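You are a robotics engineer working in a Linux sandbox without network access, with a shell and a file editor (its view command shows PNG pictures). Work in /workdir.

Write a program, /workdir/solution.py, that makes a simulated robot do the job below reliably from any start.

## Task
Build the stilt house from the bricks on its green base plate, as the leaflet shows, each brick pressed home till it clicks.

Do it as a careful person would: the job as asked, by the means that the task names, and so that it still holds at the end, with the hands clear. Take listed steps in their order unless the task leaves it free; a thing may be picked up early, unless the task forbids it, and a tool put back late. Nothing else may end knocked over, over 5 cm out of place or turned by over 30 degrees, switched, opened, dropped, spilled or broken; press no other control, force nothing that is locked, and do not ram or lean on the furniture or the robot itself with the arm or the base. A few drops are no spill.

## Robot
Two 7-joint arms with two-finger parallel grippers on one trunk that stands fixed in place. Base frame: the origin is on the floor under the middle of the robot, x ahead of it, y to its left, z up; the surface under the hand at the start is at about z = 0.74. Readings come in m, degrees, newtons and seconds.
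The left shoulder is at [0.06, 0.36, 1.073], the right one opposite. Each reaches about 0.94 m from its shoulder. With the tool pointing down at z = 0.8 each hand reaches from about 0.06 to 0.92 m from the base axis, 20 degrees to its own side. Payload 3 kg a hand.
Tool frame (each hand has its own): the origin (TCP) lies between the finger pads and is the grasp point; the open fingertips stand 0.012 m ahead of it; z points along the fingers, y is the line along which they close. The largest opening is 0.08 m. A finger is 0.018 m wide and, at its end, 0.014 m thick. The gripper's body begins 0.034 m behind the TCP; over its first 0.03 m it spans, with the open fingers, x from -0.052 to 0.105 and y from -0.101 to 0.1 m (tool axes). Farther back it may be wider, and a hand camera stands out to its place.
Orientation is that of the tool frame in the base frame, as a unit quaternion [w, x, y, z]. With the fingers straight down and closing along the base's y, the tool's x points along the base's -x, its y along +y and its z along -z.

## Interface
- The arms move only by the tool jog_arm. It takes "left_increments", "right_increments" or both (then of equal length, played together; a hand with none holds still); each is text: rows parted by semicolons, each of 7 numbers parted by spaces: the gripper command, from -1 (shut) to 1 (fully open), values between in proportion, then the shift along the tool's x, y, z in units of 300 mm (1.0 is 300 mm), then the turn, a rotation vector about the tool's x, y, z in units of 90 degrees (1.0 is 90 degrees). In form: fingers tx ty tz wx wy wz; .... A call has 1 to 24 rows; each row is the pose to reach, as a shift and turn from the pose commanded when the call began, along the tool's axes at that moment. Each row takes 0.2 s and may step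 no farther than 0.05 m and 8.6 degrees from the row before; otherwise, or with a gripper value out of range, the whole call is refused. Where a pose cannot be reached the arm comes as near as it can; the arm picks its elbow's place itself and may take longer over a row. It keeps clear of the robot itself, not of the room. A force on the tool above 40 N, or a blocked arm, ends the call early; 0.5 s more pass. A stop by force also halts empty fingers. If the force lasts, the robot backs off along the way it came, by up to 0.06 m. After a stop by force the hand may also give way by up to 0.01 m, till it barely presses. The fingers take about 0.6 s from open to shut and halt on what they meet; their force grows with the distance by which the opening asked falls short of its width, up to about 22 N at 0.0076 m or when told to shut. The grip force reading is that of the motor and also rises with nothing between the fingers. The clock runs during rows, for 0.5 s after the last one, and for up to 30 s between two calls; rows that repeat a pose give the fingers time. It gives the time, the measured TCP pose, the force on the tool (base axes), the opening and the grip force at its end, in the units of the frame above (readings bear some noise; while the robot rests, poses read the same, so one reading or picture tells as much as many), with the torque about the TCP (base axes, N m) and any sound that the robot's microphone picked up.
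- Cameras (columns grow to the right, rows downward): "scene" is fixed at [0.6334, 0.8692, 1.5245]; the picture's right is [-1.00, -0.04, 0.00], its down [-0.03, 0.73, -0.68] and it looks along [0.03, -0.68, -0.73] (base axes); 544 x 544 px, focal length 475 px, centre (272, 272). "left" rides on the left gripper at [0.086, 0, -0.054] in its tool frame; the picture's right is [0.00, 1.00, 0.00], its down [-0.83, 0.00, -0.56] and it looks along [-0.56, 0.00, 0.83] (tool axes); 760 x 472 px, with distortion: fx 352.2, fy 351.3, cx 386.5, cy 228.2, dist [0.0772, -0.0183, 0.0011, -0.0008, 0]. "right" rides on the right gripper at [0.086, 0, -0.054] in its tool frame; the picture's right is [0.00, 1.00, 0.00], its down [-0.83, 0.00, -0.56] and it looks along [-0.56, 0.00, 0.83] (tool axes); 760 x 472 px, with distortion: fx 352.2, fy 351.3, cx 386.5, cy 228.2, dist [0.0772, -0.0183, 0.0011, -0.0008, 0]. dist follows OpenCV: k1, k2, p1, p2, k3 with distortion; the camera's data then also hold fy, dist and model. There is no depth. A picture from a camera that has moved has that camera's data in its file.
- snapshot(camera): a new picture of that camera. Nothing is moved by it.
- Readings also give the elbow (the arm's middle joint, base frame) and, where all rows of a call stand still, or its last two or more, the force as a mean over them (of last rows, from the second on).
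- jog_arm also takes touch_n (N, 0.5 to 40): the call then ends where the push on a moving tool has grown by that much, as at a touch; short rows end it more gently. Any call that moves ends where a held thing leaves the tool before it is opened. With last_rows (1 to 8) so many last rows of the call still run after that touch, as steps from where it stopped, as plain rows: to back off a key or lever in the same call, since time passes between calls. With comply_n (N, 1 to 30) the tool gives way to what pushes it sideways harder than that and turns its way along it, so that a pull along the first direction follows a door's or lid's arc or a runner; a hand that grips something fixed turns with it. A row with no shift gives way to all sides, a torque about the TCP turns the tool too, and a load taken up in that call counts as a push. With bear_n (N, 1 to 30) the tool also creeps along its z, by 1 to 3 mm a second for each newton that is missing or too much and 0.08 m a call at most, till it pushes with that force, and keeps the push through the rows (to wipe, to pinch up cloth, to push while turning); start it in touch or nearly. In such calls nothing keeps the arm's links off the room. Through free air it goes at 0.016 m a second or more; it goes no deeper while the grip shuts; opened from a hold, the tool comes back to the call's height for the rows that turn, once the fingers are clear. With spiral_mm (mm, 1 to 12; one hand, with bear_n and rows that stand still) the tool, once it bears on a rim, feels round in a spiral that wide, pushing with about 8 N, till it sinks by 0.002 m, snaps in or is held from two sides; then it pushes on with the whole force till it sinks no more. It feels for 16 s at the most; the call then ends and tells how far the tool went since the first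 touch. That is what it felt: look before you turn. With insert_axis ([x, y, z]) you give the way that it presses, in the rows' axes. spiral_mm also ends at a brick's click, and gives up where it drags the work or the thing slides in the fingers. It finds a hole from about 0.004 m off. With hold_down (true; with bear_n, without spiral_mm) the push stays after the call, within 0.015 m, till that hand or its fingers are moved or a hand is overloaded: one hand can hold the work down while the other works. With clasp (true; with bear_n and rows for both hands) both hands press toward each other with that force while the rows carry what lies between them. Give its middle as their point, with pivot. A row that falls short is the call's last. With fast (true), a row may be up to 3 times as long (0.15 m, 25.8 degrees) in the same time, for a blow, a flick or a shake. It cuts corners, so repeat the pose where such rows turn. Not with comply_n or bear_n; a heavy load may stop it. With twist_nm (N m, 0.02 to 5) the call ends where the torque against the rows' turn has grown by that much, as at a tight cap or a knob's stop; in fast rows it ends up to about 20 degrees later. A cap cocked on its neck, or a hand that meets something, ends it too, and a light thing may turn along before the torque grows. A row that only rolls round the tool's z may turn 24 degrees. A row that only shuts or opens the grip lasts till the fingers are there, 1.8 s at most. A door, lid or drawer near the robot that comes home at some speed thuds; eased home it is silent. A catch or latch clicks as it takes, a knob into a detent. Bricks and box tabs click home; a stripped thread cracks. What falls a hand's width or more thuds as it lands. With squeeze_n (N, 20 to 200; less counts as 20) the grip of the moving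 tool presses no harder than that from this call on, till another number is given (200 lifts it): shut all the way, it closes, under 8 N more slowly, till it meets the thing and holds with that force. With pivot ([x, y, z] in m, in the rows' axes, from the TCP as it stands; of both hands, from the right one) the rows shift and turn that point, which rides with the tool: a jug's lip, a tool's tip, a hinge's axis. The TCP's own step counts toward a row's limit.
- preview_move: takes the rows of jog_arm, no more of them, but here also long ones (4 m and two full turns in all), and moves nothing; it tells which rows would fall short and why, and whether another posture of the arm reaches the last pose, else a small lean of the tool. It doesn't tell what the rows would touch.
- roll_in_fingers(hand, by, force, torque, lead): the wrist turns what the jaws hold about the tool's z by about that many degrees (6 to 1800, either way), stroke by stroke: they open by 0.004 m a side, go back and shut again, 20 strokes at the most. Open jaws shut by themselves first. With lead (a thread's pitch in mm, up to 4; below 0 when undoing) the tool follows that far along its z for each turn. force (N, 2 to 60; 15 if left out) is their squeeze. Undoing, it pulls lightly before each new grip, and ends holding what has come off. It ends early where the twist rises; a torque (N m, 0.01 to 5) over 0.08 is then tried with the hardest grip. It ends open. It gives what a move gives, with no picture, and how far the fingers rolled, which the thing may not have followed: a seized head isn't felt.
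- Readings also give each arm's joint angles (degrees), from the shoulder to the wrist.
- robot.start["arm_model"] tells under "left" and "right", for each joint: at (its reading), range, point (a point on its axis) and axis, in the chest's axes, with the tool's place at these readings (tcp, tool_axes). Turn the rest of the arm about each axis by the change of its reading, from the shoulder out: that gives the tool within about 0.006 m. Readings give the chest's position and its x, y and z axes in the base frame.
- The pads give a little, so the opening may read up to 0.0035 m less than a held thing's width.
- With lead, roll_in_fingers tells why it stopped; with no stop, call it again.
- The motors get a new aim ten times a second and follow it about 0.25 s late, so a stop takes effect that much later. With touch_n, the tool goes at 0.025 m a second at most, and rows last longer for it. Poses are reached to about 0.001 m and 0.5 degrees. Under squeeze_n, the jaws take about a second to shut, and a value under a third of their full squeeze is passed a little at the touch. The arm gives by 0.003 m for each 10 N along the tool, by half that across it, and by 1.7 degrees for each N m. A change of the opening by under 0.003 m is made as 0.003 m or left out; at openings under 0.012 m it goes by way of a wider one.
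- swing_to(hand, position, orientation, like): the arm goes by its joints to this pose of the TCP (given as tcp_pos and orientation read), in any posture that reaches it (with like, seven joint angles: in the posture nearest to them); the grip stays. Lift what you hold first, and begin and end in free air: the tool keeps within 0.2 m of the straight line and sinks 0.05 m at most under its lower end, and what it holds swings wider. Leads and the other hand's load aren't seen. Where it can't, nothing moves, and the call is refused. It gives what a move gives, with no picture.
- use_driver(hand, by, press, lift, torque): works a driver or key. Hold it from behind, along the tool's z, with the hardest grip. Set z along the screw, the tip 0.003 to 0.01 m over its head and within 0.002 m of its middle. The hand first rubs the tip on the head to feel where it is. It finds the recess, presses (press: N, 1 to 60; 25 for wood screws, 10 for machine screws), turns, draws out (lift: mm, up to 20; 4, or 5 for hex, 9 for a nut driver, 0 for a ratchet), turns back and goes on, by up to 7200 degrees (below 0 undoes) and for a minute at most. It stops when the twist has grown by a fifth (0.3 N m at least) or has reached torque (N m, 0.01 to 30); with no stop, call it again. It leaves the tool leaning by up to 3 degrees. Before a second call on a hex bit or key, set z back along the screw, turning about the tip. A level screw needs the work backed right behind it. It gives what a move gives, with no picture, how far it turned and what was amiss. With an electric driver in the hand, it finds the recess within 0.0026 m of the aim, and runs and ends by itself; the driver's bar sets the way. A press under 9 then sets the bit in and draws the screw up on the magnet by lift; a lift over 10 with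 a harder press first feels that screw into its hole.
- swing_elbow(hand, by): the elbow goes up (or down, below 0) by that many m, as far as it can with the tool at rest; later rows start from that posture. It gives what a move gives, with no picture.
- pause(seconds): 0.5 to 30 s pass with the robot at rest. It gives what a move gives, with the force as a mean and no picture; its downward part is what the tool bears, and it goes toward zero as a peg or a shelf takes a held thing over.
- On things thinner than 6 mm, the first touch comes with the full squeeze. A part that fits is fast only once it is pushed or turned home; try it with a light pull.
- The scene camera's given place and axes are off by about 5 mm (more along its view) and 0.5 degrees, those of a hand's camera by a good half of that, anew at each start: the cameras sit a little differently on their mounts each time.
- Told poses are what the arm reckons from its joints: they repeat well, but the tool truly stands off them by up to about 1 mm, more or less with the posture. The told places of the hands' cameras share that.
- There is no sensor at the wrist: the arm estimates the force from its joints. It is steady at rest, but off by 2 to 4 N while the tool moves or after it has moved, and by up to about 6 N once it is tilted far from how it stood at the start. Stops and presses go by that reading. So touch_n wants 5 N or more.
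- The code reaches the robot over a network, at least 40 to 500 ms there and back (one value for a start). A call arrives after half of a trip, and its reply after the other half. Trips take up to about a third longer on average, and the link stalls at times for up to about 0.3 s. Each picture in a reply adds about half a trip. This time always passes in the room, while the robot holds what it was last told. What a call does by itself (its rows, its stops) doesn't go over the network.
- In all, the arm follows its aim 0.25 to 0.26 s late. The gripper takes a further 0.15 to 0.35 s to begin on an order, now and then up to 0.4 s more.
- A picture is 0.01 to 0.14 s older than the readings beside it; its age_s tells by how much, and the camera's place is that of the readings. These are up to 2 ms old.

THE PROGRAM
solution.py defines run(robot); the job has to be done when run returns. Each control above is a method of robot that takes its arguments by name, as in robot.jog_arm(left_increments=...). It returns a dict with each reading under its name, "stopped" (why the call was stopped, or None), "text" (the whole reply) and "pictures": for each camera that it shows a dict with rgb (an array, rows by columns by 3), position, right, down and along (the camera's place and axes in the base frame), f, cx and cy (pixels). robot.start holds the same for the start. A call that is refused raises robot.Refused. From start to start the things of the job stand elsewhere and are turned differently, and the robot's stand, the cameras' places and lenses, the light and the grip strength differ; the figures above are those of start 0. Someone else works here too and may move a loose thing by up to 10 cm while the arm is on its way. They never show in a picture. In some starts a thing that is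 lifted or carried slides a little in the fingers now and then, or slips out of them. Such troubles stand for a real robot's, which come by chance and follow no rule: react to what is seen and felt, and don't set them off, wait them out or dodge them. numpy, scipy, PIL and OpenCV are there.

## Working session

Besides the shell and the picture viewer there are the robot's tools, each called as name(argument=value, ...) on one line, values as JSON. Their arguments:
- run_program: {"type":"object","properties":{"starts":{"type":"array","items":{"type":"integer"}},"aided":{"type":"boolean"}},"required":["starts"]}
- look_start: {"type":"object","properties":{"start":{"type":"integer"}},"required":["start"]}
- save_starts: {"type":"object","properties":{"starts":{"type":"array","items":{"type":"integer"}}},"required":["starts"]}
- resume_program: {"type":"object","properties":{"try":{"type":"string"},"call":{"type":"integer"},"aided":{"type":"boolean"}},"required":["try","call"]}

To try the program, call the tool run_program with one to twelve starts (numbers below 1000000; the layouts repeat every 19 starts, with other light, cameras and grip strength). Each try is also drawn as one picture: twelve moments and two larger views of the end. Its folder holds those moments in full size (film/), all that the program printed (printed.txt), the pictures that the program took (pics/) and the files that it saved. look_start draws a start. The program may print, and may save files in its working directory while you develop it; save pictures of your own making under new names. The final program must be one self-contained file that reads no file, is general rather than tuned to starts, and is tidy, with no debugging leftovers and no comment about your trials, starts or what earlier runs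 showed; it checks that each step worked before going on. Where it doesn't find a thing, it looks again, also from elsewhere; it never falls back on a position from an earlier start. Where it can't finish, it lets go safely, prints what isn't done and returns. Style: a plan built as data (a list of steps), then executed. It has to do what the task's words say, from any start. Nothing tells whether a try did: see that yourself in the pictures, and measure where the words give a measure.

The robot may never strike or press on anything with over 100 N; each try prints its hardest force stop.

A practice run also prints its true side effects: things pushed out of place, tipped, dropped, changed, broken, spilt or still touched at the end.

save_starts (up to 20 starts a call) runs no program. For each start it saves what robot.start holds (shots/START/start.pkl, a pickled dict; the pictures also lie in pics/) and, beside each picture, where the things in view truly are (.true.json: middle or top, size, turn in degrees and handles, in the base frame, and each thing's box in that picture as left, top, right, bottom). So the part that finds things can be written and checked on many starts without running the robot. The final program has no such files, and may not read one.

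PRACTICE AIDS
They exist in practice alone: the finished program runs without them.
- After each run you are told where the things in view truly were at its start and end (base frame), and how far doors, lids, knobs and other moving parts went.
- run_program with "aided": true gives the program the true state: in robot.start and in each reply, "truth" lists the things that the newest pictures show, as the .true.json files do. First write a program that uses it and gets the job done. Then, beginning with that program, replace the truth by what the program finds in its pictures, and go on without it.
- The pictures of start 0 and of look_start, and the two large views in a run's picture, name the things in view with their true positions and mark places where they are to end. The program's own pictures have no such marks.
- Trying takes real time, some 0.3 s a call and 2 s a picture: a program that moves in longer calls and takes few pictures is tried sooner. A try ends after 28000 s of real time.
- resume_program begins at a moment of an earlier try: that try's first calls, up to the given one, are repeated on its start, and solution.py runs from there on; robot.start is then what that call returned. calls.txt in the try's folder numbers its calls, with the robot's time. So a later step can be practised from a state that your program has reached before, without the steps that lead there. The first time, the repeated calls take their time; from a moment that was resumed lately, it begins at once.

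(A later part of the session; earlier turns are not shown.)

run_program(starts=[39,40,44,48,54,41,38,21], aided=true)

```text
start 39: the program ran to its end; ended at 1080 s after 632 calls; force stops 1, the hardest at 40 N; side effects: none; picture: runs/018_start39/film.png
truly, at the start (base frame, m): green base plate middle [0.757, -0.073, 0.762], turned -102.0 degrees; brown round brick middle [0.618, -0.393, 0.768], turned 74.0 degrees; brown round brick middle [0.853, 0.272, 0.768], turned -106.0 degrees; brown round brick middle [0.784, 0.283, 0.768], turned -104.0 degrees; brown round brick middle [0.689, -0.362, 0.768], turned -102.0 degrees; orange two-by-six brick middle [0.875, 0.099, 0.768], turned 78.0 degrees; orange two-by-six brick middle [0.642, -0.295, 0.768], turned -105.0 degrees; yellow two-by-six brick middle [0.903, 0.222, 0.768], turned -102.0 degrees; yellow two-by-six brick middle [0.562, -0.344, 0.768], turned 78.0 degrees; red two-by-two sloped brick middle [0.71, -0.299, 0.768], turned 72.0 degrees; red two-by-two sloped brick middle [0.663, -0.204, 0.768], turned -104.0 degrees; white two-by-six brick middle [0.823, 0.174, 0.768], turned -102.0 degrees; white two-by-six brick middle [0.694, 0.192, 0.768], turned -104.0 degrees; red two-by-three sloped brick middle [0.765, 0.216, 0.768], turned -102.0 degrees; red two-by-three sloped brick middle [0.747, 0.132, 0.768], turned 79.0 degrees; red two-by-three sloped brick middle [0.716, 0.292, 0.768], turned -100.0 degrees
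truly, at the end (base frame, m): green base plate middle [0.671, 0.037, 0.762], turned -118.0 degrees; brown round brick middle [0.658, 0.08, 0.775], turned 62.0 degrees; brown round brick middle [0.628, 0.023, 0.775], turned -118.0 degrees; brown round brick middle [0.714, 0.051, 0.775], turned -118.0 degrees; brown round brick middle [0.685, -0.006, 0.775], turned -118.0 degrees; orange two-by-six brick middle [0.643, 0.052, 0.794], turned 62.0 degrees; orange two-by-six brick middle [0.7, 0.022, 0.794], turned -118.0 degrees; yellow two-by-six brick middle [0.657, 0.009, 0.813], turned 152.0 degrees; yellow two-by-six brick middle [0.686, 0.065, 0.813], turned 152.0 degrees; red two-by-two sloped brick middle [0.686, 0.065, 0.832], turned 63.0 degrees; red two-by-two sloped brick middle [0.657, 0.009, 0.832], turned -118.0 degrees; white two-by-six brick middle [0.7, 0.022, 0.832], turned -118.0 degrees; white two-by-six brick middle [0.643, 0.052, 0.832], turned -118.0 degrees; red two-by-three sloped brick middle [0.711, 0.043, 0.851], turned 63.0 degrees; red two-by-three sloped brick middle [0.632, 0.03, 0.851], turned -118.0 degrees; red two-by-three sloped brick middle [0.654, 0.073, 0.851], turned 62.0 degrees
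 632 1080.2 END cpu 112 built 17 2 ['The stilt house is built.']

start 40: the program ran to its end; ended at 1092 s after 699 calls; force stops 0; side effects: none; picture: runs/018_start40/film.png
truly, at the start (base frame, m): green base plate middle [0.778, -0.035, 0.758], turned -102.0 degrees; brown round brick middle [0.642, -0.357, 0.764], turned 75.0 degrees; brown round brick middle [0.869, 0.311, 0.764], turned -105.0 degrees; brown round brick middle [0.801, 0.321, 0.764], turned -103.0 degrees; brown round brick middle [0.713, -0.325, 0.764], turned -101.0 degrees; orange two-by-six brick middle [0.894, 0.138, 0.764], turned 79.0 degrees; orange two-by-six brick middle [0.665, -0.259, 0.764], turned -104.0 degrees; yellow two-by-six brick middle [0.92, 0.261, 0.764], turned -102.0 degrees; yellow two-by-six brick middle [0.586, -0.309, 0.764], turned 78.0 degrees; red two-by-two sloped brick middle [0.734, -0.262, 0.764], turned 73.0 degrees; red two-by-two sloped brick middle [0.685, -0.167, 0.764], turned -103.0 degrees; white two-by-six brick middle [0.841, 0.212, 0.764], turned -101.0 degrees; white two-by-six brick middle [0.711, 0.229, 0.764], turned -104.0 degrees; red two-by-three sloped brick middle [0.782, 0.254, 0.764], turned -101.0 degrees; red two-by-three sloped brick middle [0.765, 0.17, 0.764], turned 80.0 degrees; red two-by-three sloped brick middle [0.732, 0.329, 0.764], turned -100.0 degrees
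truly, at the end (base frame, m): green base plate middle [0.733, -0.035, 0.758], turned -90.0 degrees; brown round brick middle [0.765, -0.067, 0.771], turned 90.0 degrees; brown round brick middle [0.701, -0.066, 0.771], turned -90.0 degrees; brown round brick middle [0.701, -0.002, 0.771], turned -90.0 degrees; brown round brick middle [0.765, -0.003, 0.771], turned -90.0 degrees; orange two-by-six brick middle [0.701, -0.034, 0.79], turned 90.0 degrees; orange two-by-six brick middle [0.765, -0.035, 0.79], turned -90.0 degrees; yellow two-by-six brick middle [0.733, -0.067, 0.809], turned 180.0 degrees; yellow two-by-six brick middle [0.733, -0.003, 0.809], turned 180.0 degrees; red two-by-two sloped brick middle [0.733, -0.003, 0.828], turned 90.0 degrees; red two-by-two sloped brick middle [0.733, -0.066, 0.829], turned -90.0 degrees; white two-by-six brick middle [0.701, -0.034, 0.828], turned -90.0 degrees; white two-by-six brick middle [0.765, -0.035, 0.828], turned -90.0 degrees; red two-by-three sloped brick middle [0.701, -0.058, 0.848], turned -90.0 degrees; red two-by-three sloped brick middle [0.765, -0.011, 0.848], turned 90.0 degrees; red two-by-three sloped brick middle [0.701, -0.01, 0.848], turned 90.0 degrees
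 699 1091.9 END cpu 113 built 17 1 ['The stilt house is built.']

start 44: the program ran to its end; ended at 949 s after 586 calls; force stops 0; side effects: none; picture: runs/018_start44/film.png
truly, at the start (base frame, m): green base plate middle [0.752, -0.048, 0.754], turned -103.0 degrees; brown round brick middle [0.611, -0.368, 0.76], turned 74.0 degrees; brown round brick middle [0.85, 0.296, 0.76], turned -106.0 degrees; brown round brick middle [0.782, 0.307, 0.76], turned -104.0 degrees; brown round brick middle [0.683, -0.337, 0.76], turned -102.0 degrees; orange two-by-six brick middle [0.872, 0.123, 0.76], turned 78.0 degrees; orange two-by-six brick middle [0.636, -0.27, 0.76], turned -105.0 degrees; yellow two-by-six brick middle [0.9, 0.245, 0.76], turned -103.0 degrees; yellow two-by-six brick middle [0.556, -0.319, 0.76], turned 77.0 degrees; red two-by-two sloped brick middle [0.704, -0.275, 0.76], turned 72.0 degrees; red two-by-two sloped brick middle [0.657, -0.179, 0.76], turned -104.0 degrees; white two-by-six brick middle [0.82, 0.198, 0.76], turned -102.0 degrees; white two-by-six brick middle [0.691, 0.217, 0.76], turned -105.0 degrees; red two-by-three sloped brick middle [0.762, 0.241, 0.76], turned -102.0 degrees; red two-by-three sloped brick middle [0.743, 0.157, 0.76], turned 79.0 degrees; red two-by-three sloped brick middle [0.713, 0.317, 0.76], turned -101.0 degrees
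truly, at the end (base frame, m): green base plate middle [0.698, -0.013, 0.754], turned -109.0 degrees; brown round brick middle [0.679, 0.028, 0.767], turned 71.0 degrees; brown round brick middle [0.658, -0.032, 0.767], turned -109.0 degrees; brown round brick middle [0.739, 0.007, 0.767], turned -109.0 degrees; brown round brick middle [0.718, -0.054, 0.767], turned -109.0 degrees; orange two-by-six brick middle [0.668, -0.002, 0.786], turned 71.0 degrees; orange two-by-six brick middle [0.729, -0.024, 0.786], turned -109.0 degrees; yellow two-by-six brick middle [0.688, -0.043, 0.805], turned 161.0 degrees; yellow two-by-six brick middle [0.709, 0.017, 0.805], turned 161.0 degrees; red two-by-two sloped brick middle [0.709, 0.017, 0.824], turned 71.0 degrees; red two-by-two sloped brick middle [0.688, -0.043, 0.824], turned -109.0 degrees; white two-by-six brick middle [0.668, -0.002, 0.824], turned -109.0 degrees; white two-by-six brick middle [0.729, -0.023, 0.824], turned -109.0 degrees; red two-by-three sloped brick middle [0.676, 0.02, 0.844], turned 71.0 degrees; red two-by-three sloped brick middle [0.737, -0.001, 0.844], turned 71.0 degrees; red two-by-three sloped brick middle [0.66, -0.025, 0.844], turned -109.0 degrees
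 586  949.4 END cpu 100 built 17 1 ['The stilt house is built.']

start 48: the program ran to its end; ended at 1029 s after 624 calls; force stops 0; side effects: none; picture: runs/018_start48/film.png
truly, at the start (base frame, m): green base plate middle [0.772, -0.038, 0.758], turned -99.0 degrees; brown round brick middle [0.649, -0.366, 0.764], turned 77.0 degrees; brown round brick middle [0.849, 0.311, 0.764], turned -103.0 degrees; brown round brick middle [0.78, 0.318, 0.764], turned -101.0 degrees; brown round brick middle [0.719, -0.331, 0.764], turned -99.0 degrees; orange two-by-six brick middle [0.881, 0.14, 0.764], turned 81.0 degrees; orange two-by-six brick middle [0.668, -0.266, 0.764], turned -102.0 degrees; yellow two-by-six brick middle [0.901, 0.264, 0.764], turned -99.0 degrees; yellow two-by-six brick middle [0.591, -0.32, 0.764], turned 81.0 degrees; red two-by-two sloped brick middle [0.737, -0.267, 0.764], turned 76.0 degrees; red two-by-two sloped brick middle [0.684, -0.174, 0.764], turned -101.0 degrees; white two-by-six brick middle [0.825, 0.211, 0.764], turned -99.0 degrees; white two-by-six brick middle [0.694, 0.223, 0.764], turned -101.0 degrees; red two-by-three sloped brick middle [0.764, 0.251, 0.764], turned -99.0 degrees; red two-by-three sloped brick middle [0.751, 0.166, 0.764], turned 82.0 degrees; red two-by-three sloped brick middle [0.711, 0.324, 0.764], turned -97.0 degrees
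truly, at the end (base frame, m): green base plate middle [0.738, -0.057, 0.758], turned -84.0 degrees; brown round brick middle [0.773, -0.085, 0.771], turned 96.0 degrees; brown round brick middle [0.709, -0.092, 0.771], turned -174.0 degrees; brown round brick middle [0.703, -0.028, 0.771], turned -84.0 degrees; brown round brick middle [0.767, -0.022, 0.771], turned -85.0 degrees; orange two-by-six brick middle [0.706, -0.06, 0.79], turned 96.0 degrees; orange two-by-six brick middle [0.77, -0.054, 0.79], turned -84.0 degrees; yellow two-by-six brick middle [0.741, -0.088, 0.809], turned -174.0 degrees; yellow two-by-six brick middle [0.735, -0.025, 0.809], turned -174.0 degrees; red two-by-two sloped brick middle [0.735, -0.025, 0.828], turned 96.0 degrees; red two-by-two sloped brick middle [0.741, -0.088, 0.828], turned -85.0 degrees; white two-by-six brick middle [0.706, -0.06, 0.828], turned -84.0 degrees; white two-by-six brick middle [0.77, -0.054, 0.828], turned -84.0 degrees; red two-by-three sloped brick middle [0.704, -0.036, 0.847], turned 96.0 degrees; red two-by-three sloped brick middle [0.772, -0.077, 0.847], turned -84.0 degrees; red two-by-three sloped brick middle [0.709, -0.084, 0.847], turned -84.0 degrees
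 624 1028.7 END cpu 133 built 17 1 ['The stilt house is built.']

start 54: the program ran to its end; ended at 977 s after 638 calls; force stops 0; side effects: none; picture: runs/018_start54/film.png
truly, at the start (base frame, m): green base plate middle [0.744, -0.049, 0.75], turned -103.0 degrees; brown round brick middle [0.6, -0.368, 0.756], turned 73.0 degrees; brown round brick middle [0.845, 0.294, 0.756], turned -107.0 degrees; brown round brick middle [0.777, 0.306, 0.756], turned -105.0 degrees; brown round brick middle [0.672, -0.338, 0.756], turned -103.0 degrees; orange two-by-six brick middle [0.865, 0.121, 0.756], turned 77.0 degrees; orange two-by-six brick middle [0.626, -0.27, 0.756], turned -106.0 degrees; yellow two-by-six brick middle [0.894, 0.243, 0.756], turned -103.0 degrees; yellow two-by-six brick middle [0.545, -0.318, 0.756], turned 77.0 degrees; red two-by-two sloped brick middle [0.694, -0.275, 0.756], turned 72.0 degrees; red two-by-two sloped brick middle [0.648, -0.179, 0.756], turned -105.0 degrees; white two-by-six brick middle [0.814, 0.196, 0.756], turned -103.0 degrees; white two-by-six brick middle [0.685, 0.217, 0.756], turned -105.0 degrees; red two-by-three sloped brick middle [0.757, 0.24, 0.756], turned -103.0 degrees; red two-by-three sloped brick middle [0.737, 0.156, 0.756], turned 78.0 degrees; red two-by-three sloped brick middle [0.708, 0.316, 0.756], turned -101.0 degrees
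truly, at the end (base frame, m): green base plate middle [0.701, -0.021, 0.75], turned -107.0 degrees; brown round brick middle [0.68, 0.019, 0.763], turned 73.0 degrees; brown round brick middle [0.661, -0.042, 0.763], turned -107.0 degrees; brown round brick middle [0.741, 0.0, 0.763], turned -107.0 degrees; brown round brick middle [0.722, -0.061, 0.763], turned -107.0 degrees; orange two-by-six brick middle [0.671, -0.011, 0.782], turned 73.0 degrees; orange two-by-six brick middle [0.732, -0.03, 0.782], turned -107.0 degrees; yellow two-by-six brick middle [0.692, -0.051, 0.801], turned 163.0 degrees; yellow two-by-six brick middle [0.711, 0.01, 0.801], turned 163.0 degrees; red two-by-two sloped brick middle [0.711, 0.01, 0.821], turned 73.0 degrees; red two-by-two sloped brick middle [0.692, -0.051, 0.821], turned -107.0 degrees; white two-by-six brick middle [0.671, -0.011, 0.821], turned -107.0 degrees; white two-by-six brick middle [0.732, -0.03, 0.821], turned -107.0 degrees; red two-by-three sloped brick middle [0.678, 0.011, 0.84], turned 73.0 degrees; red two-by-three sloped brick middle [0.739, -0.007, 0.84], turned 73.0 degrees; red two-by-three sloped brick middle [0.663, -0.034, 0.84], turned -107.0 degrees
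 638  976.6 END cpu 115 built 17 1 ['The stilt house is built.']

start 41: the program ran to its end; ended at 1004 s after 595 calls; force stops 1, the hardest at 40 N; side effects: none; picture: runs/018_start41/film.png
truly, at the start (base frame, m): green base plate middle [0.769, 0.104, 0.75], turned -91.0 degrees; brown round brick middle [0.695, -0.238, 0.757], turned 85.0 degrees; brown round brick middle [0.795, 0.461, 0.757], turned -94.0 degrees; brown round brick middle [0.726, 0.458, 0.757], turned -93.0 degrees; brown round brick middle [0.758, -0.194, 0.757], turned -91.0 degrees; orange two-by-six brick middle [0.851, 0.295, 0.757], turned 89.0 degrees; orange two-by-six brick middle [0.699, -0.137, 0.757], turned -94.0 degrees; yellow two-by-six brick middle [0.854, 0.421, 0.757], turned -91.0 degrees; yellow two-by-six brick middle [0.63, -0.201, 0.757], turned 89.0 degrees; red two-by-two sloped brick middle [0.767, -0.128, 0.757], turned 84.0 degrees; red two-by-two sloped brick middle [0.702, -0.043, 0.757], turned -93.0 degrees; white two-by-six brick middle [0.785, 0.358, 0.757], turned -91.0 degrees; white two-by-six brick middle [0.655, 0.351, 0.757], turned -93.0 degrees; red two-by-three sloped brick middle [0.72, 0.389, 0.757], turned -91.0 degrees; red two-by-three sloped brick middle [0.719, 0.303, 0.757], turned 90.0 degrees; red two-by-three sloped brick middle [0.657, 0.453, 0.757], turned -89.0 degrees
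truly, at the end (base frame, m): green base plate middle [0.754, 0.107, 0.75], turned -99.0 degrees; brown round brick middle [0.717, 0.08, 0.763], turned 81.0 degrees; brown round brick middle [0.79, 0.133, 0.763], turned -99.0 degrees; brown round brick middle [0.727, 0.143, 0.763], turned -99.0 degrees; orange two-by-six brick middle [0.722, 0.112, 0.782], turned 81.0 degrees; orange two-by-six brick middle [0.786, 0.102, 0.782], turned -99.0 degrees; yellow two-by-six brick middle [0.749, 0.075, 0.801], turned 171.0 degrees; yellow two-by-six brick middle [0.759, 0.138, 0.801], turned 171.0 degrees; red two-by-two sloped brick middle [0.749, 0.075, 0.821], turned -99.0 degrees; red two-by-two sloped brick middle [0.759, 0.138, 0.821], turned 81.0 degrees; white two-by-six brick middle [0.786, 0.102, 0.821], turned -99.0 degrees; white two-by-six brick middle [0.722, 0.112, 0.821], turned -99.0 degrees; red two-by-three sloped brick middle [0.782, 0.078, 0.84], turned -99.0 degrees; red two-by-three sloped brick middle [0.789, 0.125, 0.84], turned 81.0 degrees; red two-by-three sloped brick middle [0.726, 0.135, 0.84], turned 81.0 degrees; red two-by-three sloped brick middle [0.719, 0.088, 0.84], turned -99.0 degrees
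 595 1004.4 END cpu 96 built 17 2 ['The stilt house is built.']

start 38: the program ran to its end; ended at 1117 s after 555 calls; force stops 0; side effects: none; picture: runs/018_start38/film.png
truly, at the start (base frame, m): green base plate middle [0.747, 0.201, 0.758], turned -82.0 degrees; brown round brick middle [0.729, -0.148, 0.764], turned 95.0 degrees; brown round brick middle [0.715, 0.557, 0.764], turned -85.0 degrees; brown round brick middle [0.647, 0.543, 0.764], turned -84.0 degrees; brown round brick middle [0.785, -0.094, 0.764], turned -81.0 degrees; orange two-by-six brick middle [0.797, 0.403, 0.764], turned 99.0 degrees; orange two-by-six brick middle [0.717, -0.048, 0.764], turned -84.0 degrees; yellow two-by-six brick middle [0.78, 0.528, 0.764], turned -82.0 degrees; yellow two-by-six brick middle [0.659, -0.122, 0.764], turned 98.0 degrees; red two-by-two sloped brick middle [0.783, -0.028, 0.764], turned 93.0 degrees; red two-by-two sloped brick middle [0.704, 0.045, 0.764], turned -84.0 degrees; white two-by-six brick middle [0.722, 0.455, 0.764], turned -82.0 degrees; white two-by-six brick middle [0.594, 0.426, 0.764], turned -84.0 degrees; red two-by-three sloped brick middle [0.653, 0.474, 0.764], turned -82.0 degrees; red two-by-three sloped brick middle [0.665, 0.389, 0.764], turned 100.0 degrees; red two-by-three sloped brick middle [0.58, 0.528, 0.764], turned -80.0 degrees
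truly, at the end (base frame, m): green base plate middle [0.747, 0.198, 0.758], turned -81.0 degrees; brown round brick middle [0.721, 0.162, 0.771], turned 99.0 degrees; brown round brick middle [0.711, 0.225, 0.771], turned -81.0 degrees; orange two-by-six brick middle [0.716, 0.193, 0.79], turned -81.0 degrees; yellow two-by-six brick middle [0.742, 0.23, 0.809], turned -171.0 degrees; yellow two-by-six brick middle [0.752, 0.166, 0.809], turned -171.0 degrees; red two-by-two sloped brick middle [0.752, 0.166, 0.829], turned -81.0 degrees; red two-by-two sloped brick middle [0.742, 0.23, 0.828], turned 99.0 degrees; white two-by-six brick middle [0.779, 0.203, 0.828], turned -81.0 degrees; white two-by-six brick middle [0.716, 0.193, 0.829], turned -81.0 degrees; red two-by-three sloped brick middle [0.783, 0.179, 0.848], turned -81.0 degrees; red two-by-three sloped brick middle [0.775, 0.227, 0.848], turned 99.0 degrees; red two-by-three sloped brick middle [0.712, 0.217, 0.848], turned 99.0 degrees; red two-by-three sloped brick middle [0.719, 0.169, 0.848], turned -81.0 degrees; brown two-by-six brick middle [0.747, 0.198, 0.867], turned -171.0 degrees; yellow t-shirt middle [0.844, 0.784, 0.774], its own corners (two of the hem, then the upper outer ends) [[0.858, 0.706, 0.743], [0.84, 0.777, 0.743], [0.936, 0.845, 0.743], [0.774, 0.721, 0.743]], the middle of its top edge [0.856, 0.87, 0.747], 21% lying open
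 555 1117.2 END cpu 96 built 17 2 ['The stilt house is built.']

start 21: the program ran to its end; ended at 1425 s after 690 calls; force stops 0; side effects: stilt house is still touched; picture: runs/018_start21/film.png
truly, at the start (base frame, m): green base plate middle [0.778, -0.035, 0.758], turned -102.0 degrees; brown round brick middle [0.642, -0.357, 0.764], turned 75.0 degrees; brown round brick middle [0.869, 0.311, 0.764], turned -105.0 degrees; brown round brick middle [0.801, 0.321, 0.764], turned -103.0 degrees; brown round brick middle [0.713, -0.325, 0.764], turned -101.0 degrees; orange two-by-six brick middle [0.894, 0.138, 0.764], turned 79.0 degrees; orange two-by-six brick middle [0.665, -0.259, 0.764], turned -104.0 degrees; yellow two-by-six brick middle [0.92, 0.261, 0.764], turned -102.0 degrees; yellow two-by-six brick middle [0.586, -0.309, 0.764], turned 78.0 degrees; red two-by-two sloped brick middle [0.734, -0.262, 0.764], turned 73.0 degrees; red two-by-two sloped brick middle [0.685, -0.167, 0.764], turned -103.0 degrees; white two-by-six brick middle [0.841, 0.212, 0.764], turned -101.0 degrees; white two-by-six brick middle [0.711, 0.229, 0.764], turned -104.0 degrees; red two-by-three sloped brick middle [0.782, 0.254, 0.764], turned -101.0 degrees; red two-by-three sloped brick middle [0.765, 0.17, 0.764], turned 80.0 degrees; red two-by-three sloped brick middle [0.732, 0.329, 0.764], turned -100.0 degrees
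truly, at the end (base frame, m): green base plate middle [0.73, -0.038, 0.758], turned -94.0 degrees; brown round brick middle [0.759, -0.072, 0.771], turned 86.0 degrees; brown round brick middle [0.695, -0.067, 0.771], turned -94.0 degrees; brown round brick middle [0.7, -0.004, 0.771], turned -94.0 degrees; brown round brick middle [0.764, -0.008, 0.771], turned -94.0 degrees; orange two-by-six brick middle [0.698, -0.036, 0.79], turned 86.0 degrees; orange two-by-six brick middle [0.761, -0.04, 0.79], turned -94.0 degrees; yellow two-by-six brick middle [0.727, -0.07, 0.809], turned -4.0 degrees; yellow two-by-six brick middle [0.732, -0.006, 0.809], turned 176.0 degrees; red two-by-two sloped brick middle [0.732, -0.006, 0.828], turned 86.0 degrees; red two-by-two sloped brick middle [0.727, -0.07, 0.828], turned -94.0 degrees; white two-by-six brick middle [0.57, 0.589, 0.991], turned -59.0 degrees; white two-by-six brick middle [0.761, -0.04, 0.828], turned 86.0 degrees; red two-by-three sloped brick middle [0.782, 0.281, 0.764], turned -102.0 degrees; red two-by-three sloped brick middle [0.765, 0.17, 0.764], turned 80.0 degrees; red two-by-three sloped brick middle [0.732, 0.329, 0.764], turned -100.0 degrees
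 689 1425.2 END cpu 305 built 11 41 ['Not done: brown two-by-six brick at (0, 0) in storey 5.']
```

```bash
cd /workdir && ls && ls runs | tail -20 && wc -l dev/*.py && python3 dev/story.py 018_start21 | tail -120
```

```text
__pycache__
dev
dev_bak1
dev_bak2
pics
runs
shots
solution.py
start0
tmp
015_start17
016_start14
016_start15
016_start16
016_start18
016_start20
016_start21
016_start25
016_start29
016_start30
016_start31
017_start20
018_start21
018_start38
018_start39
018_start40
018_start41
018_start44
018_start48
018_start54
    95 dev/10_geom.py
   206 dev/20_parts.py
   141 dev/30_vision.py
   197 dev/40_find.py
   197 dev/45_scene.py
   188 dev/50_arm.py
   303 dev/60_plan.py
   386 dev/70_build.py
    28 dev/base0.py
     7 dev/calls.py
    11 dev/held.py
    49 dev/lib.py
    10 dev/mkresume.py
     9 dev/presses.py
     6 dev/show.py
    22 dev/story.py
     8 dev/sub.py
    10 dev/x_common.py
    78 dev/x_dev.py
    22 dev/x_drop.py
    53 dev/x_exp1.py
    24 dev/x_exp2.py
    19 dev/x_resume.py
  2069 total
33 drag l grb100 (.778,-.035,.752 y-101 l0) -> (.718,-.035,.752 y-101 l0) tilt 15
44 attach r brr4 | 99 attach l brr4 | 122 relay l brr4 (.868,.311,.752 y-14 l0) -> (.755,.089,.753 y-11 l0) tilt 15
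132 attach l brr4 | 155 attach r orb12 | 185 relay l res3 (.782,.254,.752 y-101 l0) -> (.698,.143,.753 y-101 l0) tilt 0
196 drag l whb12 (.838,.212,.752 y78 l0) -> (.785,.303,.752 y78 l0) tilt 15
209 drag l orb12 (.895,.139,.752 y79 l0) -> (.793,.111,.752 y79 l0) tilt 35
224 attach l orb12 | 249 attach r yeb12 | 277 relay l whb12 (.787,.300,.752 y79 l0) -> (.800,.108,.753 y78 l0) tilt 0
284 !! the left arm fell short.
297 new [whb12(.771,.100,.753 y33 l0)]
297 drag l yeb12 (.919,.261,.752 y78 l0) -> (.821,.261,.752 y78 l0) tilt 35
312 relay l yeb12 (.823,.261,.752 y78 l0) -> (.621,-.290,.753 y-56 l0) tilt 27
319 !! the left arm refused to move: row 1 steps farther than a row can; noth
332 new [yeb12(.851,.153,.753 y123 l0)]
332 relay l yeb12 (.851,.153,.753 y123 l0) -> (.823,.216,.753 y168 l0) tilt 15
343 attach l yeb12 | 349 !! the left arm fell short.
364 new [yeb12(.809,.217,.753 y167 l0)]
364 relay l res3 (.698,.141,.753 y-101 l0) -> (.781,.281,.753 y-101 l0) tilt 0
374 relay l yeb12 (.809,.217,.753 y167 l0) -> (.676,.105,.753 y-101 l0) tilt 0
386 attach r yeb12 | 414 attach r res2 | 458 relay l whb12 (.710,.228,.753 y76 l0) -> (.676,.105,.753 y78 l0) tilt 0
465 !! the left arm fell short.
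478 new [whb12(.671,.148,.753 y78 l0)]
478 relay l whb12 (.671,.148,.753 y78 l0) -> (.663,.108,.753 y78 l0) tilt 0
488 attach r whb12 | 520 attach l whb12 | 527 !! the left arm fell short.
540 new [whb12(.705,.113,.753 y78 l0)]
540 attach l whb12 | 546 !! the left arm fell short.
687 !! While withdrawing, the left arm fell short.
689 END cpu 30 | 
```

```bash
cd /workdir && cat dev/60_plan.py
```

```text
# ---------------------------------------------------------------- choosing the next move

GRIP_HEIGHT = 0.019         # of the TCP over the underside of a held brick
TILTS = (0, 15, 30, 40, -15, -27)
DRAGGING_HAND = hand_points(0, spare=0.008)

# An arm takes a thing, with the tool at `hold` in the thing's frame, to the pose `goal`.
Move = namedtuple("Move", "cost swept blockers action arm thing hold goal", defaults=[None] * 5)


def cheapest(moves):
    return min(filter(None, moves), key=lambda move: (len(move.blockers), move.cost), default=None)


def followed_by(move, sequel):
    """The move, burdened with the cost of its sequel and with what is in the sequel's way."""
    return move and sequel and move._replace(
        cost=move.cost + sequel.cost, swept=move.swept + sequel.swept,
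        blockers=move.blockers + [brick for brick in sequel.blockers if brick not in move.blockers])


def opening_for(part, hold):
    return round(np.ptp(part.extremes @ hold[:3, 1]) + 0.0145, 3)


def fits_hand(part, hold):
    return apply(inverse(hold), part.extremes)[:, 2].min() > -0.031 and opening_for(part, hold) < 0.075


@functools.lru_cache(None)
def grips(part, tilts=(0,)):
    """Poses of the tool on top of a brick, across its width; a tilt raises the camera."""
    holds = [level(0, 0, GRIP_HEIGHT - 0.00003 * abs(tilt), yaw) @ turn(y=tilt) @ DOWN
             for tilt in tilts for yaw in range(0, 360, 30 if part.form == "round" else 180)]
    return [hold for hold in holds if fits_hand(part, hold)]


def rough_grips(brick):
    """Poses of the tool on a brick that lies anyhow.  The fingers close level with the ground,
    on two spots that face each other."""
    part = brick.part
    points = apply(brick.pose, np.r_[part.filling(0.0002, 0.003), part.studs])
    yaws = bearing(min(brick.pose[:3, :3].T, key=lambda axis: abs(axis[2]))) + np.arange(0, 360, 10)
    asides = (0, -0.03, 0.03) if part.form == "block" else (0, -0.004, 0.004)
    x, y, z = brick.middle
    for yaw, tilt, aside, higher in box(yaws, TILTS, asides, (0, 0.005, 0.012)):
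        tool = level(x, y, max(z + 0.004, brick.foot + 0.018) + higher, yaw) @ shift(aside) @ turn(y=tilt) @ DOWN
        local = apply(inverse(tool), points)
        hold = inverse(brick.pose) @ tool @ shift(y=(local[:, 1].min() + local[:, 1].max()) / 2)
        local = local[(np.abs(local[:, 0]) < 0.007) & (np.abs(local[:, 2]) < FINGERTIP - 0.002)]
        if len(local) and fits_hand(part, hold):
            one, other = (local[out > out.max() - 0.001, ::2] for out in (local[:, 1], -local[:, 1]))
            if cKDTree(one).query(other)[0].min() < 0.006 and np.ptp(local[:, 1]) > 0.018:
                yield hold


def work_left(part, pose):
    """About how many more turns a brick needs to stand upright, if it is let go like this."""
    def off(axis):
        return np.degrees(np.arccos(np.clip(pose[2, :3] @ axis, -1, 1)))

    lean, on_end = off((0, 0, 1)), off((1, 0, 0))
    halfway = {"round": abs(lean - 90), "slope": min(on_end, off((0, 1, 0)), off((0, -1, 0))),
               "block": 4 * min(on_end, 180 - on_end)}[part.form]
    return lean / 100 if lean < 45 else 1 + halfway / 100 if halfway < 22 else 2


class Planner:
    """Finds the move that brings a step of the plan nearer, from what is known right now.

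    Moves that only prepare another take a function `then`: it gives that other move for a
    pose of the thing, or None if the pose won't do.
    """

    def __init__(self, scene, arms, step=None, failures=(), last_resort=False):
        self.scene, self.arms, self.step = scene, arms, step
        self.failures, self.last_resort = failures, last_resort
        self.terrain = functools.lru_cache(6)(lambda without, margin=0.004: Terrain(scene, margin, without))
        self.spots = functools.lru_cache(4)(self.find_spots)

    def next_move(self):
        """The simplest move that has nothing in its way, or else one that makes way for one."""
        queue = [(self.choices(), [])]
        for moves, waiting in itertools.islice(queue, 25):
            blocked = []
            for move in filter(None, moves):
                if not move.blockers:
                    return move
                blocked.append(waiting + [move])
            for chain in sorted(blocked, key=lambda chain: len(chain[-1].blockers)):
                keep_out = [points for move in chain for points in move.swept]
                queue += [(self.clearings(brick, keep_out), chain) for brick in chain[-1].blockers
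                          if all(move.thing is not brick for move in chain)]
        return None

    def choices(self):
        """The best move of each sort, the simplest sort first."""
        house = self.scene.house
        for brick in self.scene.loose:
            if self.scene.over_plate(brick.middle):
                yield from self.clearings(brick, [apply(house.pose, PLATE.bulk)])
        for arms in (2, 1):
            if self.arms_in_reach(house.pose, SLACK) < arms and (arms == 1 or self.step.storey < 3):
                yield self.drag(house, functools.partial(self.build_at, arms))
        bricks = [brick for brick in self.scene.loose if brick.part is self.step.part]
        standing = [brick for brick in bricks if lean_of(brick.pose) < 40]
        yield cheapest(self.attach(brick, brick.pose) for brick in standing)
        for sort, then in ((self.relay, self.attach), (self.drag, self.attach), (self.drag, self.take)):
            yield cheapest(sort(brick, functools.partial(self.with_leeway, then, brick)) for brick in standing)
        for brick in bricks:
            if not self.scene.stands_flat(brick.pose):
                yield self.turn_over(brick)
                yield self.drag(brick, functools.partial(self.lie_nearer, brick))

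    def clearings(self, brick, keep_out):
        """Moves that take a brick away from the given clouds of points."""
        points = np.concatenate(keep_out)
        tree = cKDTree(points[points[:, 2] < brick.middle[2] + 0.025, :2])

        def rest(margin, pose):
            if tree.query(apply(pose, brick.part.bulk)[:, :2])[0].min() < margin:
                return None
            if self.stays_at_hand(brick.part, pose):
                return Move(max(0, 0.18 - gap(pose, self.scene.house.pose)), [], [])
            if self.last_resort or self.ease(pose) > self.ease(brick.pose) - 0.005:
                return Move(1 - 5 * self.ease(pose), [], [])
            return None

        yield self.relay(brick, functools.partial(rest, 0.016))
        if not self.scene.stands_flat(brick.pose):
            yield self.turn_over(brick)
        yield self.drag(brick, functools.partial(rest, 0.022))

    def ease(self, pose):
        """How far a place lies both within reach and away from the house."""
        return min(gap(pose, self.scene.house.pose) - 0.12,
                   max(arm.slack(shift(*pose[:3, 3]) @ DOWN) for arm in self.arms))

    def stays_at_hand(self, part, pose):
        """Whether a brick can be taken from there even when the house is at its full height."""
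        for arm, hold in itertools.product(self.arms, grips(part)):
            if arm.reaches(pose @ hold, 1.5):
                hand = apply(inverse(self.scene.house.pose) @ pose @ hold, hand_points(FULL_OPENING))
                if np.abs(hand[:, :2]).max(1).min() > 4 * PITCH:
                    return True
        return False

    # ---- what may follow a move

    def with_leeway(self, sort, brick, pose):
        """A move from a pose that the brick will come to only roughly."""
        move = sort(brick, pose)
        points = move and apply(pose @ move.hold, hand_points(opening_for(brick.part, move.hold)))
        blockers = move and self.terrain(brick, 0.009).in_the_way(points)
        return None if blockers is None else followed_by(move, Move(0, [], blockers))

    def arms_in_reach(self, pose, slack):
        """How many arms reach all seats that are left, with the plate at this pose."""
        return sum(all(arm.slack(pose @ step.seat @ shift(z=GRIP_HEIGHT) @ DOWN) > slack
                       for step in PLAN[PLAN.index(self.step):]) for arm in self.arms)

    def build_at(self, arms, pose):
        return Move(0, [], []) if self.arms_in_reach(pose, 1.8 * SLACK) >= arms else None

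    def attach(self, brick, pose):
        """Takes the brick from the given pose straight to its seat."""
        seats = brick.part.likenesses(self.scene.house.pose @ self.step.seat)
        return cheapest(self.weigh("attach", arm, brick, hold, pose, seat)
                        for arm in self.arms for hold in grips(brick.part)
                        if arm.reaches(pose @ hold, 1 if pose is brick.pose else 2) for seat in seats)

    def take(self, brick, pose):
        """Lifts the brick from the given pose, if it can't be lifted from where it is."""
        there, here = (cheapest(self.weigh("relay", arm, brick, hold, start, start) for arm in self.arms
                                for hold in grips(brick.part) if arm.reaches(start @ hold, reserve))
                       for start, reserve in ((pose, 2), (brick.pose, 1)))
        return None if here and not here.blockers else there

    def lie_nearer(self, brick, pose):
        """Lets the brick lie more within reach, or farther from the house."""
        return Move(0, [], []) if self.ease(pose) > self.ease(brick.pose) + 0.04 else None

    # ---- the moves

    def weigh(self, action, arm, thing, hold, start, goal):
        """The move with its cost and the bricks in its way; None if it can't be made."""
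        tools = start @ hold, goal @ hold
        if not all(arm.reaches(tool) for tool in tools):
            return None
        if action == "drag":
            points = apply(start, np.r_[apply(hold, DRAGGING_HAND), thing.part.bulk])
            way = np.linspace(0, (goal - start)[:3, 3], int(gap(start, goal) / 0.015) + 3)[1:]
            swept = np.concatenate(points + way[:, None])
        else:
            points = hand_points(opening_for(thing.part, hold))
            swept = np.concatenate([apply(tool, points) for tool in tools])
        blockers = self.terrain(thing, 0.002 if action == "turn" else 0.004).in_the_way(swept)
        if blockers is None:
            return None
        failures = sum(move.action == action and move.arm is arm and np.allclose(move.hold, hold, atol=0.1)
                       for move in self.failures)
        cost = (gap(start, goal) + 0.3 * gap(arm.pose, start) + 0.2 * failures
                + 0.0005 * abs(arm.wrist(tools[0]) - arm.wrist(tools[1]))
                + sum(0.002 * lean_of(tool @ DOWN) + 4 * max(0, 0.03 - arm.slack(tool)) for tool in tools)
                + 0.002 * abs(wrap(bearing(hold[:2, 1]), 90)))
        return Move(cost, [swept], blockers, action, arm, thing, hold, goal)

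    def find_spots(self, brick):
        """Places to stand a brick on: the free ones first, and those on its way to the house."""
        terrain, scene, spots = self.terrain(brick, 0.012), self.scene, []
        for (x, y, z), yaw in itertools.product(scene.places(), range(0, brick.part.symmetry, 45)):
            pose = level(x, y, z, yaw_of(scene.frame) + yaw)
            points = apply(pose, brick.part.bulk)
            blockers = terrain.in_the_way(points)
            if blockers is not None and len(blockers) < 2 and not scene.overhang(brick.part, pose):
                detour = gap(pose, brick.pose) + gap(pose, scene.house.pose)
                spots.append(Move(0.1 * detour, [points], blockers, goal=pose))
        return sorted(spots, key=lambda spot: (len(spot.blockers), spot.cost))

    def carries(self, brick, takes, then, start=None):
        """Yields moves of a brick to spots that will do, till there are enough to choose from."""
        enough = 40
        for spot in self.spots(brick):
            sequel = followed_by(then(spot.goal), spot)
            move = sequel and followed_by(cheapest(
                self.weigh("relay", arm, brick, hold, like if start is None else start, like)
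                for arm, hold in takes for like in brick.part.likenesses(spot.goal)), sequel)
            if move:
                yield move
                enough -= 0.1 if move.blockers else 1
                if enough < 0:
                    return

    def put_down(self, arm):
        """Stands what an arm holds on a free spot nearby."""
        brick, hold = Thing(arm.load.part, arm.pose @ arm.load.pose), inverse(arm.load.pose)
        return cheapest(self.carries(brick, [(arm, hold)], lambda pose: Move(gap(pose, brick.pose), [], [])))

    def relay(self, brick, then):
        """Stands the brick on another spot."""
        takes = filter(None, (self.weigh("relay", arm, brick, hold, brick.pose, brick.pose)
                              for hold in grips(brick.part, TILTS) for arm in self.arms))
        takes = sorted(takes, key=lambda move: (len(move.blockers), lean_of(move.hold @ DOWN)))[:24]
        takes = [(move.arm, move.hold) for move in takes]
        return cheapest(self.carries(brick, takes, then, brick.pose)) if takes else None

    def turn_over(self, brick):
        """Lays a fallen brick on open ground, turned so that it comes to rest nearer upright."""
        def awkwardness(move):
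            return (len(move.blockers) + 10 * opening_for(part, move.hold)
                    + 10 * np.linalg.norm(move.hold[:3, 3] - part.middle))

        part, places, moves = brick.part, self.terrain(brick).roomiest(self.scene.places()), []
        takes = filter(None, (self.weigh("turn", arm, brick, hold, brick.pose, brick.pose)
                              for hold in rough_grips(brick) for arm in self.arms))
        takes = {(take.arm, *(3 * take.hold[:3, 1:3]).round().ravel()): take
                 for take in sorted(takes, key=awkwardness, reverse=True)}.values()
        ways = [(take, turn(roll, tilt) @ DOWN @ inverse(take.hold))
                for take in takes for roll, tilt in box((0, -15, 15), range(-45, 51, 5))]
        for take, stance in sorted(ways, key=lambda way: work_left(part, way[1]) + awkwardness(way[0])):
            stance = resting(part, stance)
            if apply(stance @ take.hold, hand_points(FULL_OPENING))[:, 2].min() > 0.002:
                goals = (level(*place, yaw) @ stance for place in places for yaw in range(0, 360, 45))
                move = cheapest(self.weigh("turn", take.arm, brick, take.hold, brick.pose, goal)
                                for goal in goals if self.has_room(brick, goal))
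                if move:
                    burden = work_left(part, stance) + awkwardness(take)
                    moves.append(move._replace(cost=move.cost + 3 * burden))
            if len(moves) == 12:
                break
        enough = max(1, int(work_left(part, brick.pose)))
        return cheapest([move for move in moves if work_left(part, move.goal) < enough] or moves)

    def has_room(self, brick, pose):
        points = apply(pose, brick.part.bulk) * [1, 1, 0] + [0, 0, self.scene.ground + 0.001]
        return self.terrain(brick).headroom(points) > 0 and not self.scene.overhang(brick.part, pose)

    def touches(self, thing, arm):
        """Poses of the shut, leaning fingers with their edge on top of a thing."""
        tops = [summit(*thing.solids[-1])]
        if thing.part is PLATE:
            tops += [apply(side, [4 * PITCH, 0, PLATE.studs[0, 2]]) for side in PLATE.likenesses(thing.pose)]
        azimuth = arm.azimuth(thing.pose)
        yaw = azimuth + wrap(yaw_of(thing.pose) - azimuth, 90)
        tools = [level(*top, yaw + askew) @ turn(y=-pitch) @ DOWN
                 @ shift(-0.009, 0, -FINGERTIP) @ turn(z=flip) for top in tops
                 for askew in (0, -30, 30, -60, 60) for pitch in (15, 25, 35, 45) for flip in (0, 180)]
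        return [inverse(thing.pose) @ tool for tool in tools if arm.reaches(tool)
                and self.terrain(None).in_the_way(apply(tool, DRAGGING_HAND), -0.002) is not None]

    def drag(self, thing, then):
        """Slides a thing over the ground with a fingertip."""
        allowed, sequels = self.scene.overhang(thing.part, thing.pose), []
        for direction in range(0, 360, 5 if thing.part is PLATE else 15):
            slides = [Move(3 * distance, [], [], goal=shift(*distance * heading(direction)) @ thing.pose)
                      for distance in np.arange(0.015, 0.2, 0.0075)]
            sequels.append(cheapest(followed_by(slide, then(slide.goal)) for slide in slides
                                    if self.scene.overhang(thing.part, slide.goal) <= allowed))
        return cheapest(followed_by(self.weigh("drag", arm, thing, hold, thing.pose, sequel.goal), sequel)
                        for arm in self.arms for hold in self.touches(thing, arm)
                        for sequel in sequels if sequel)
```

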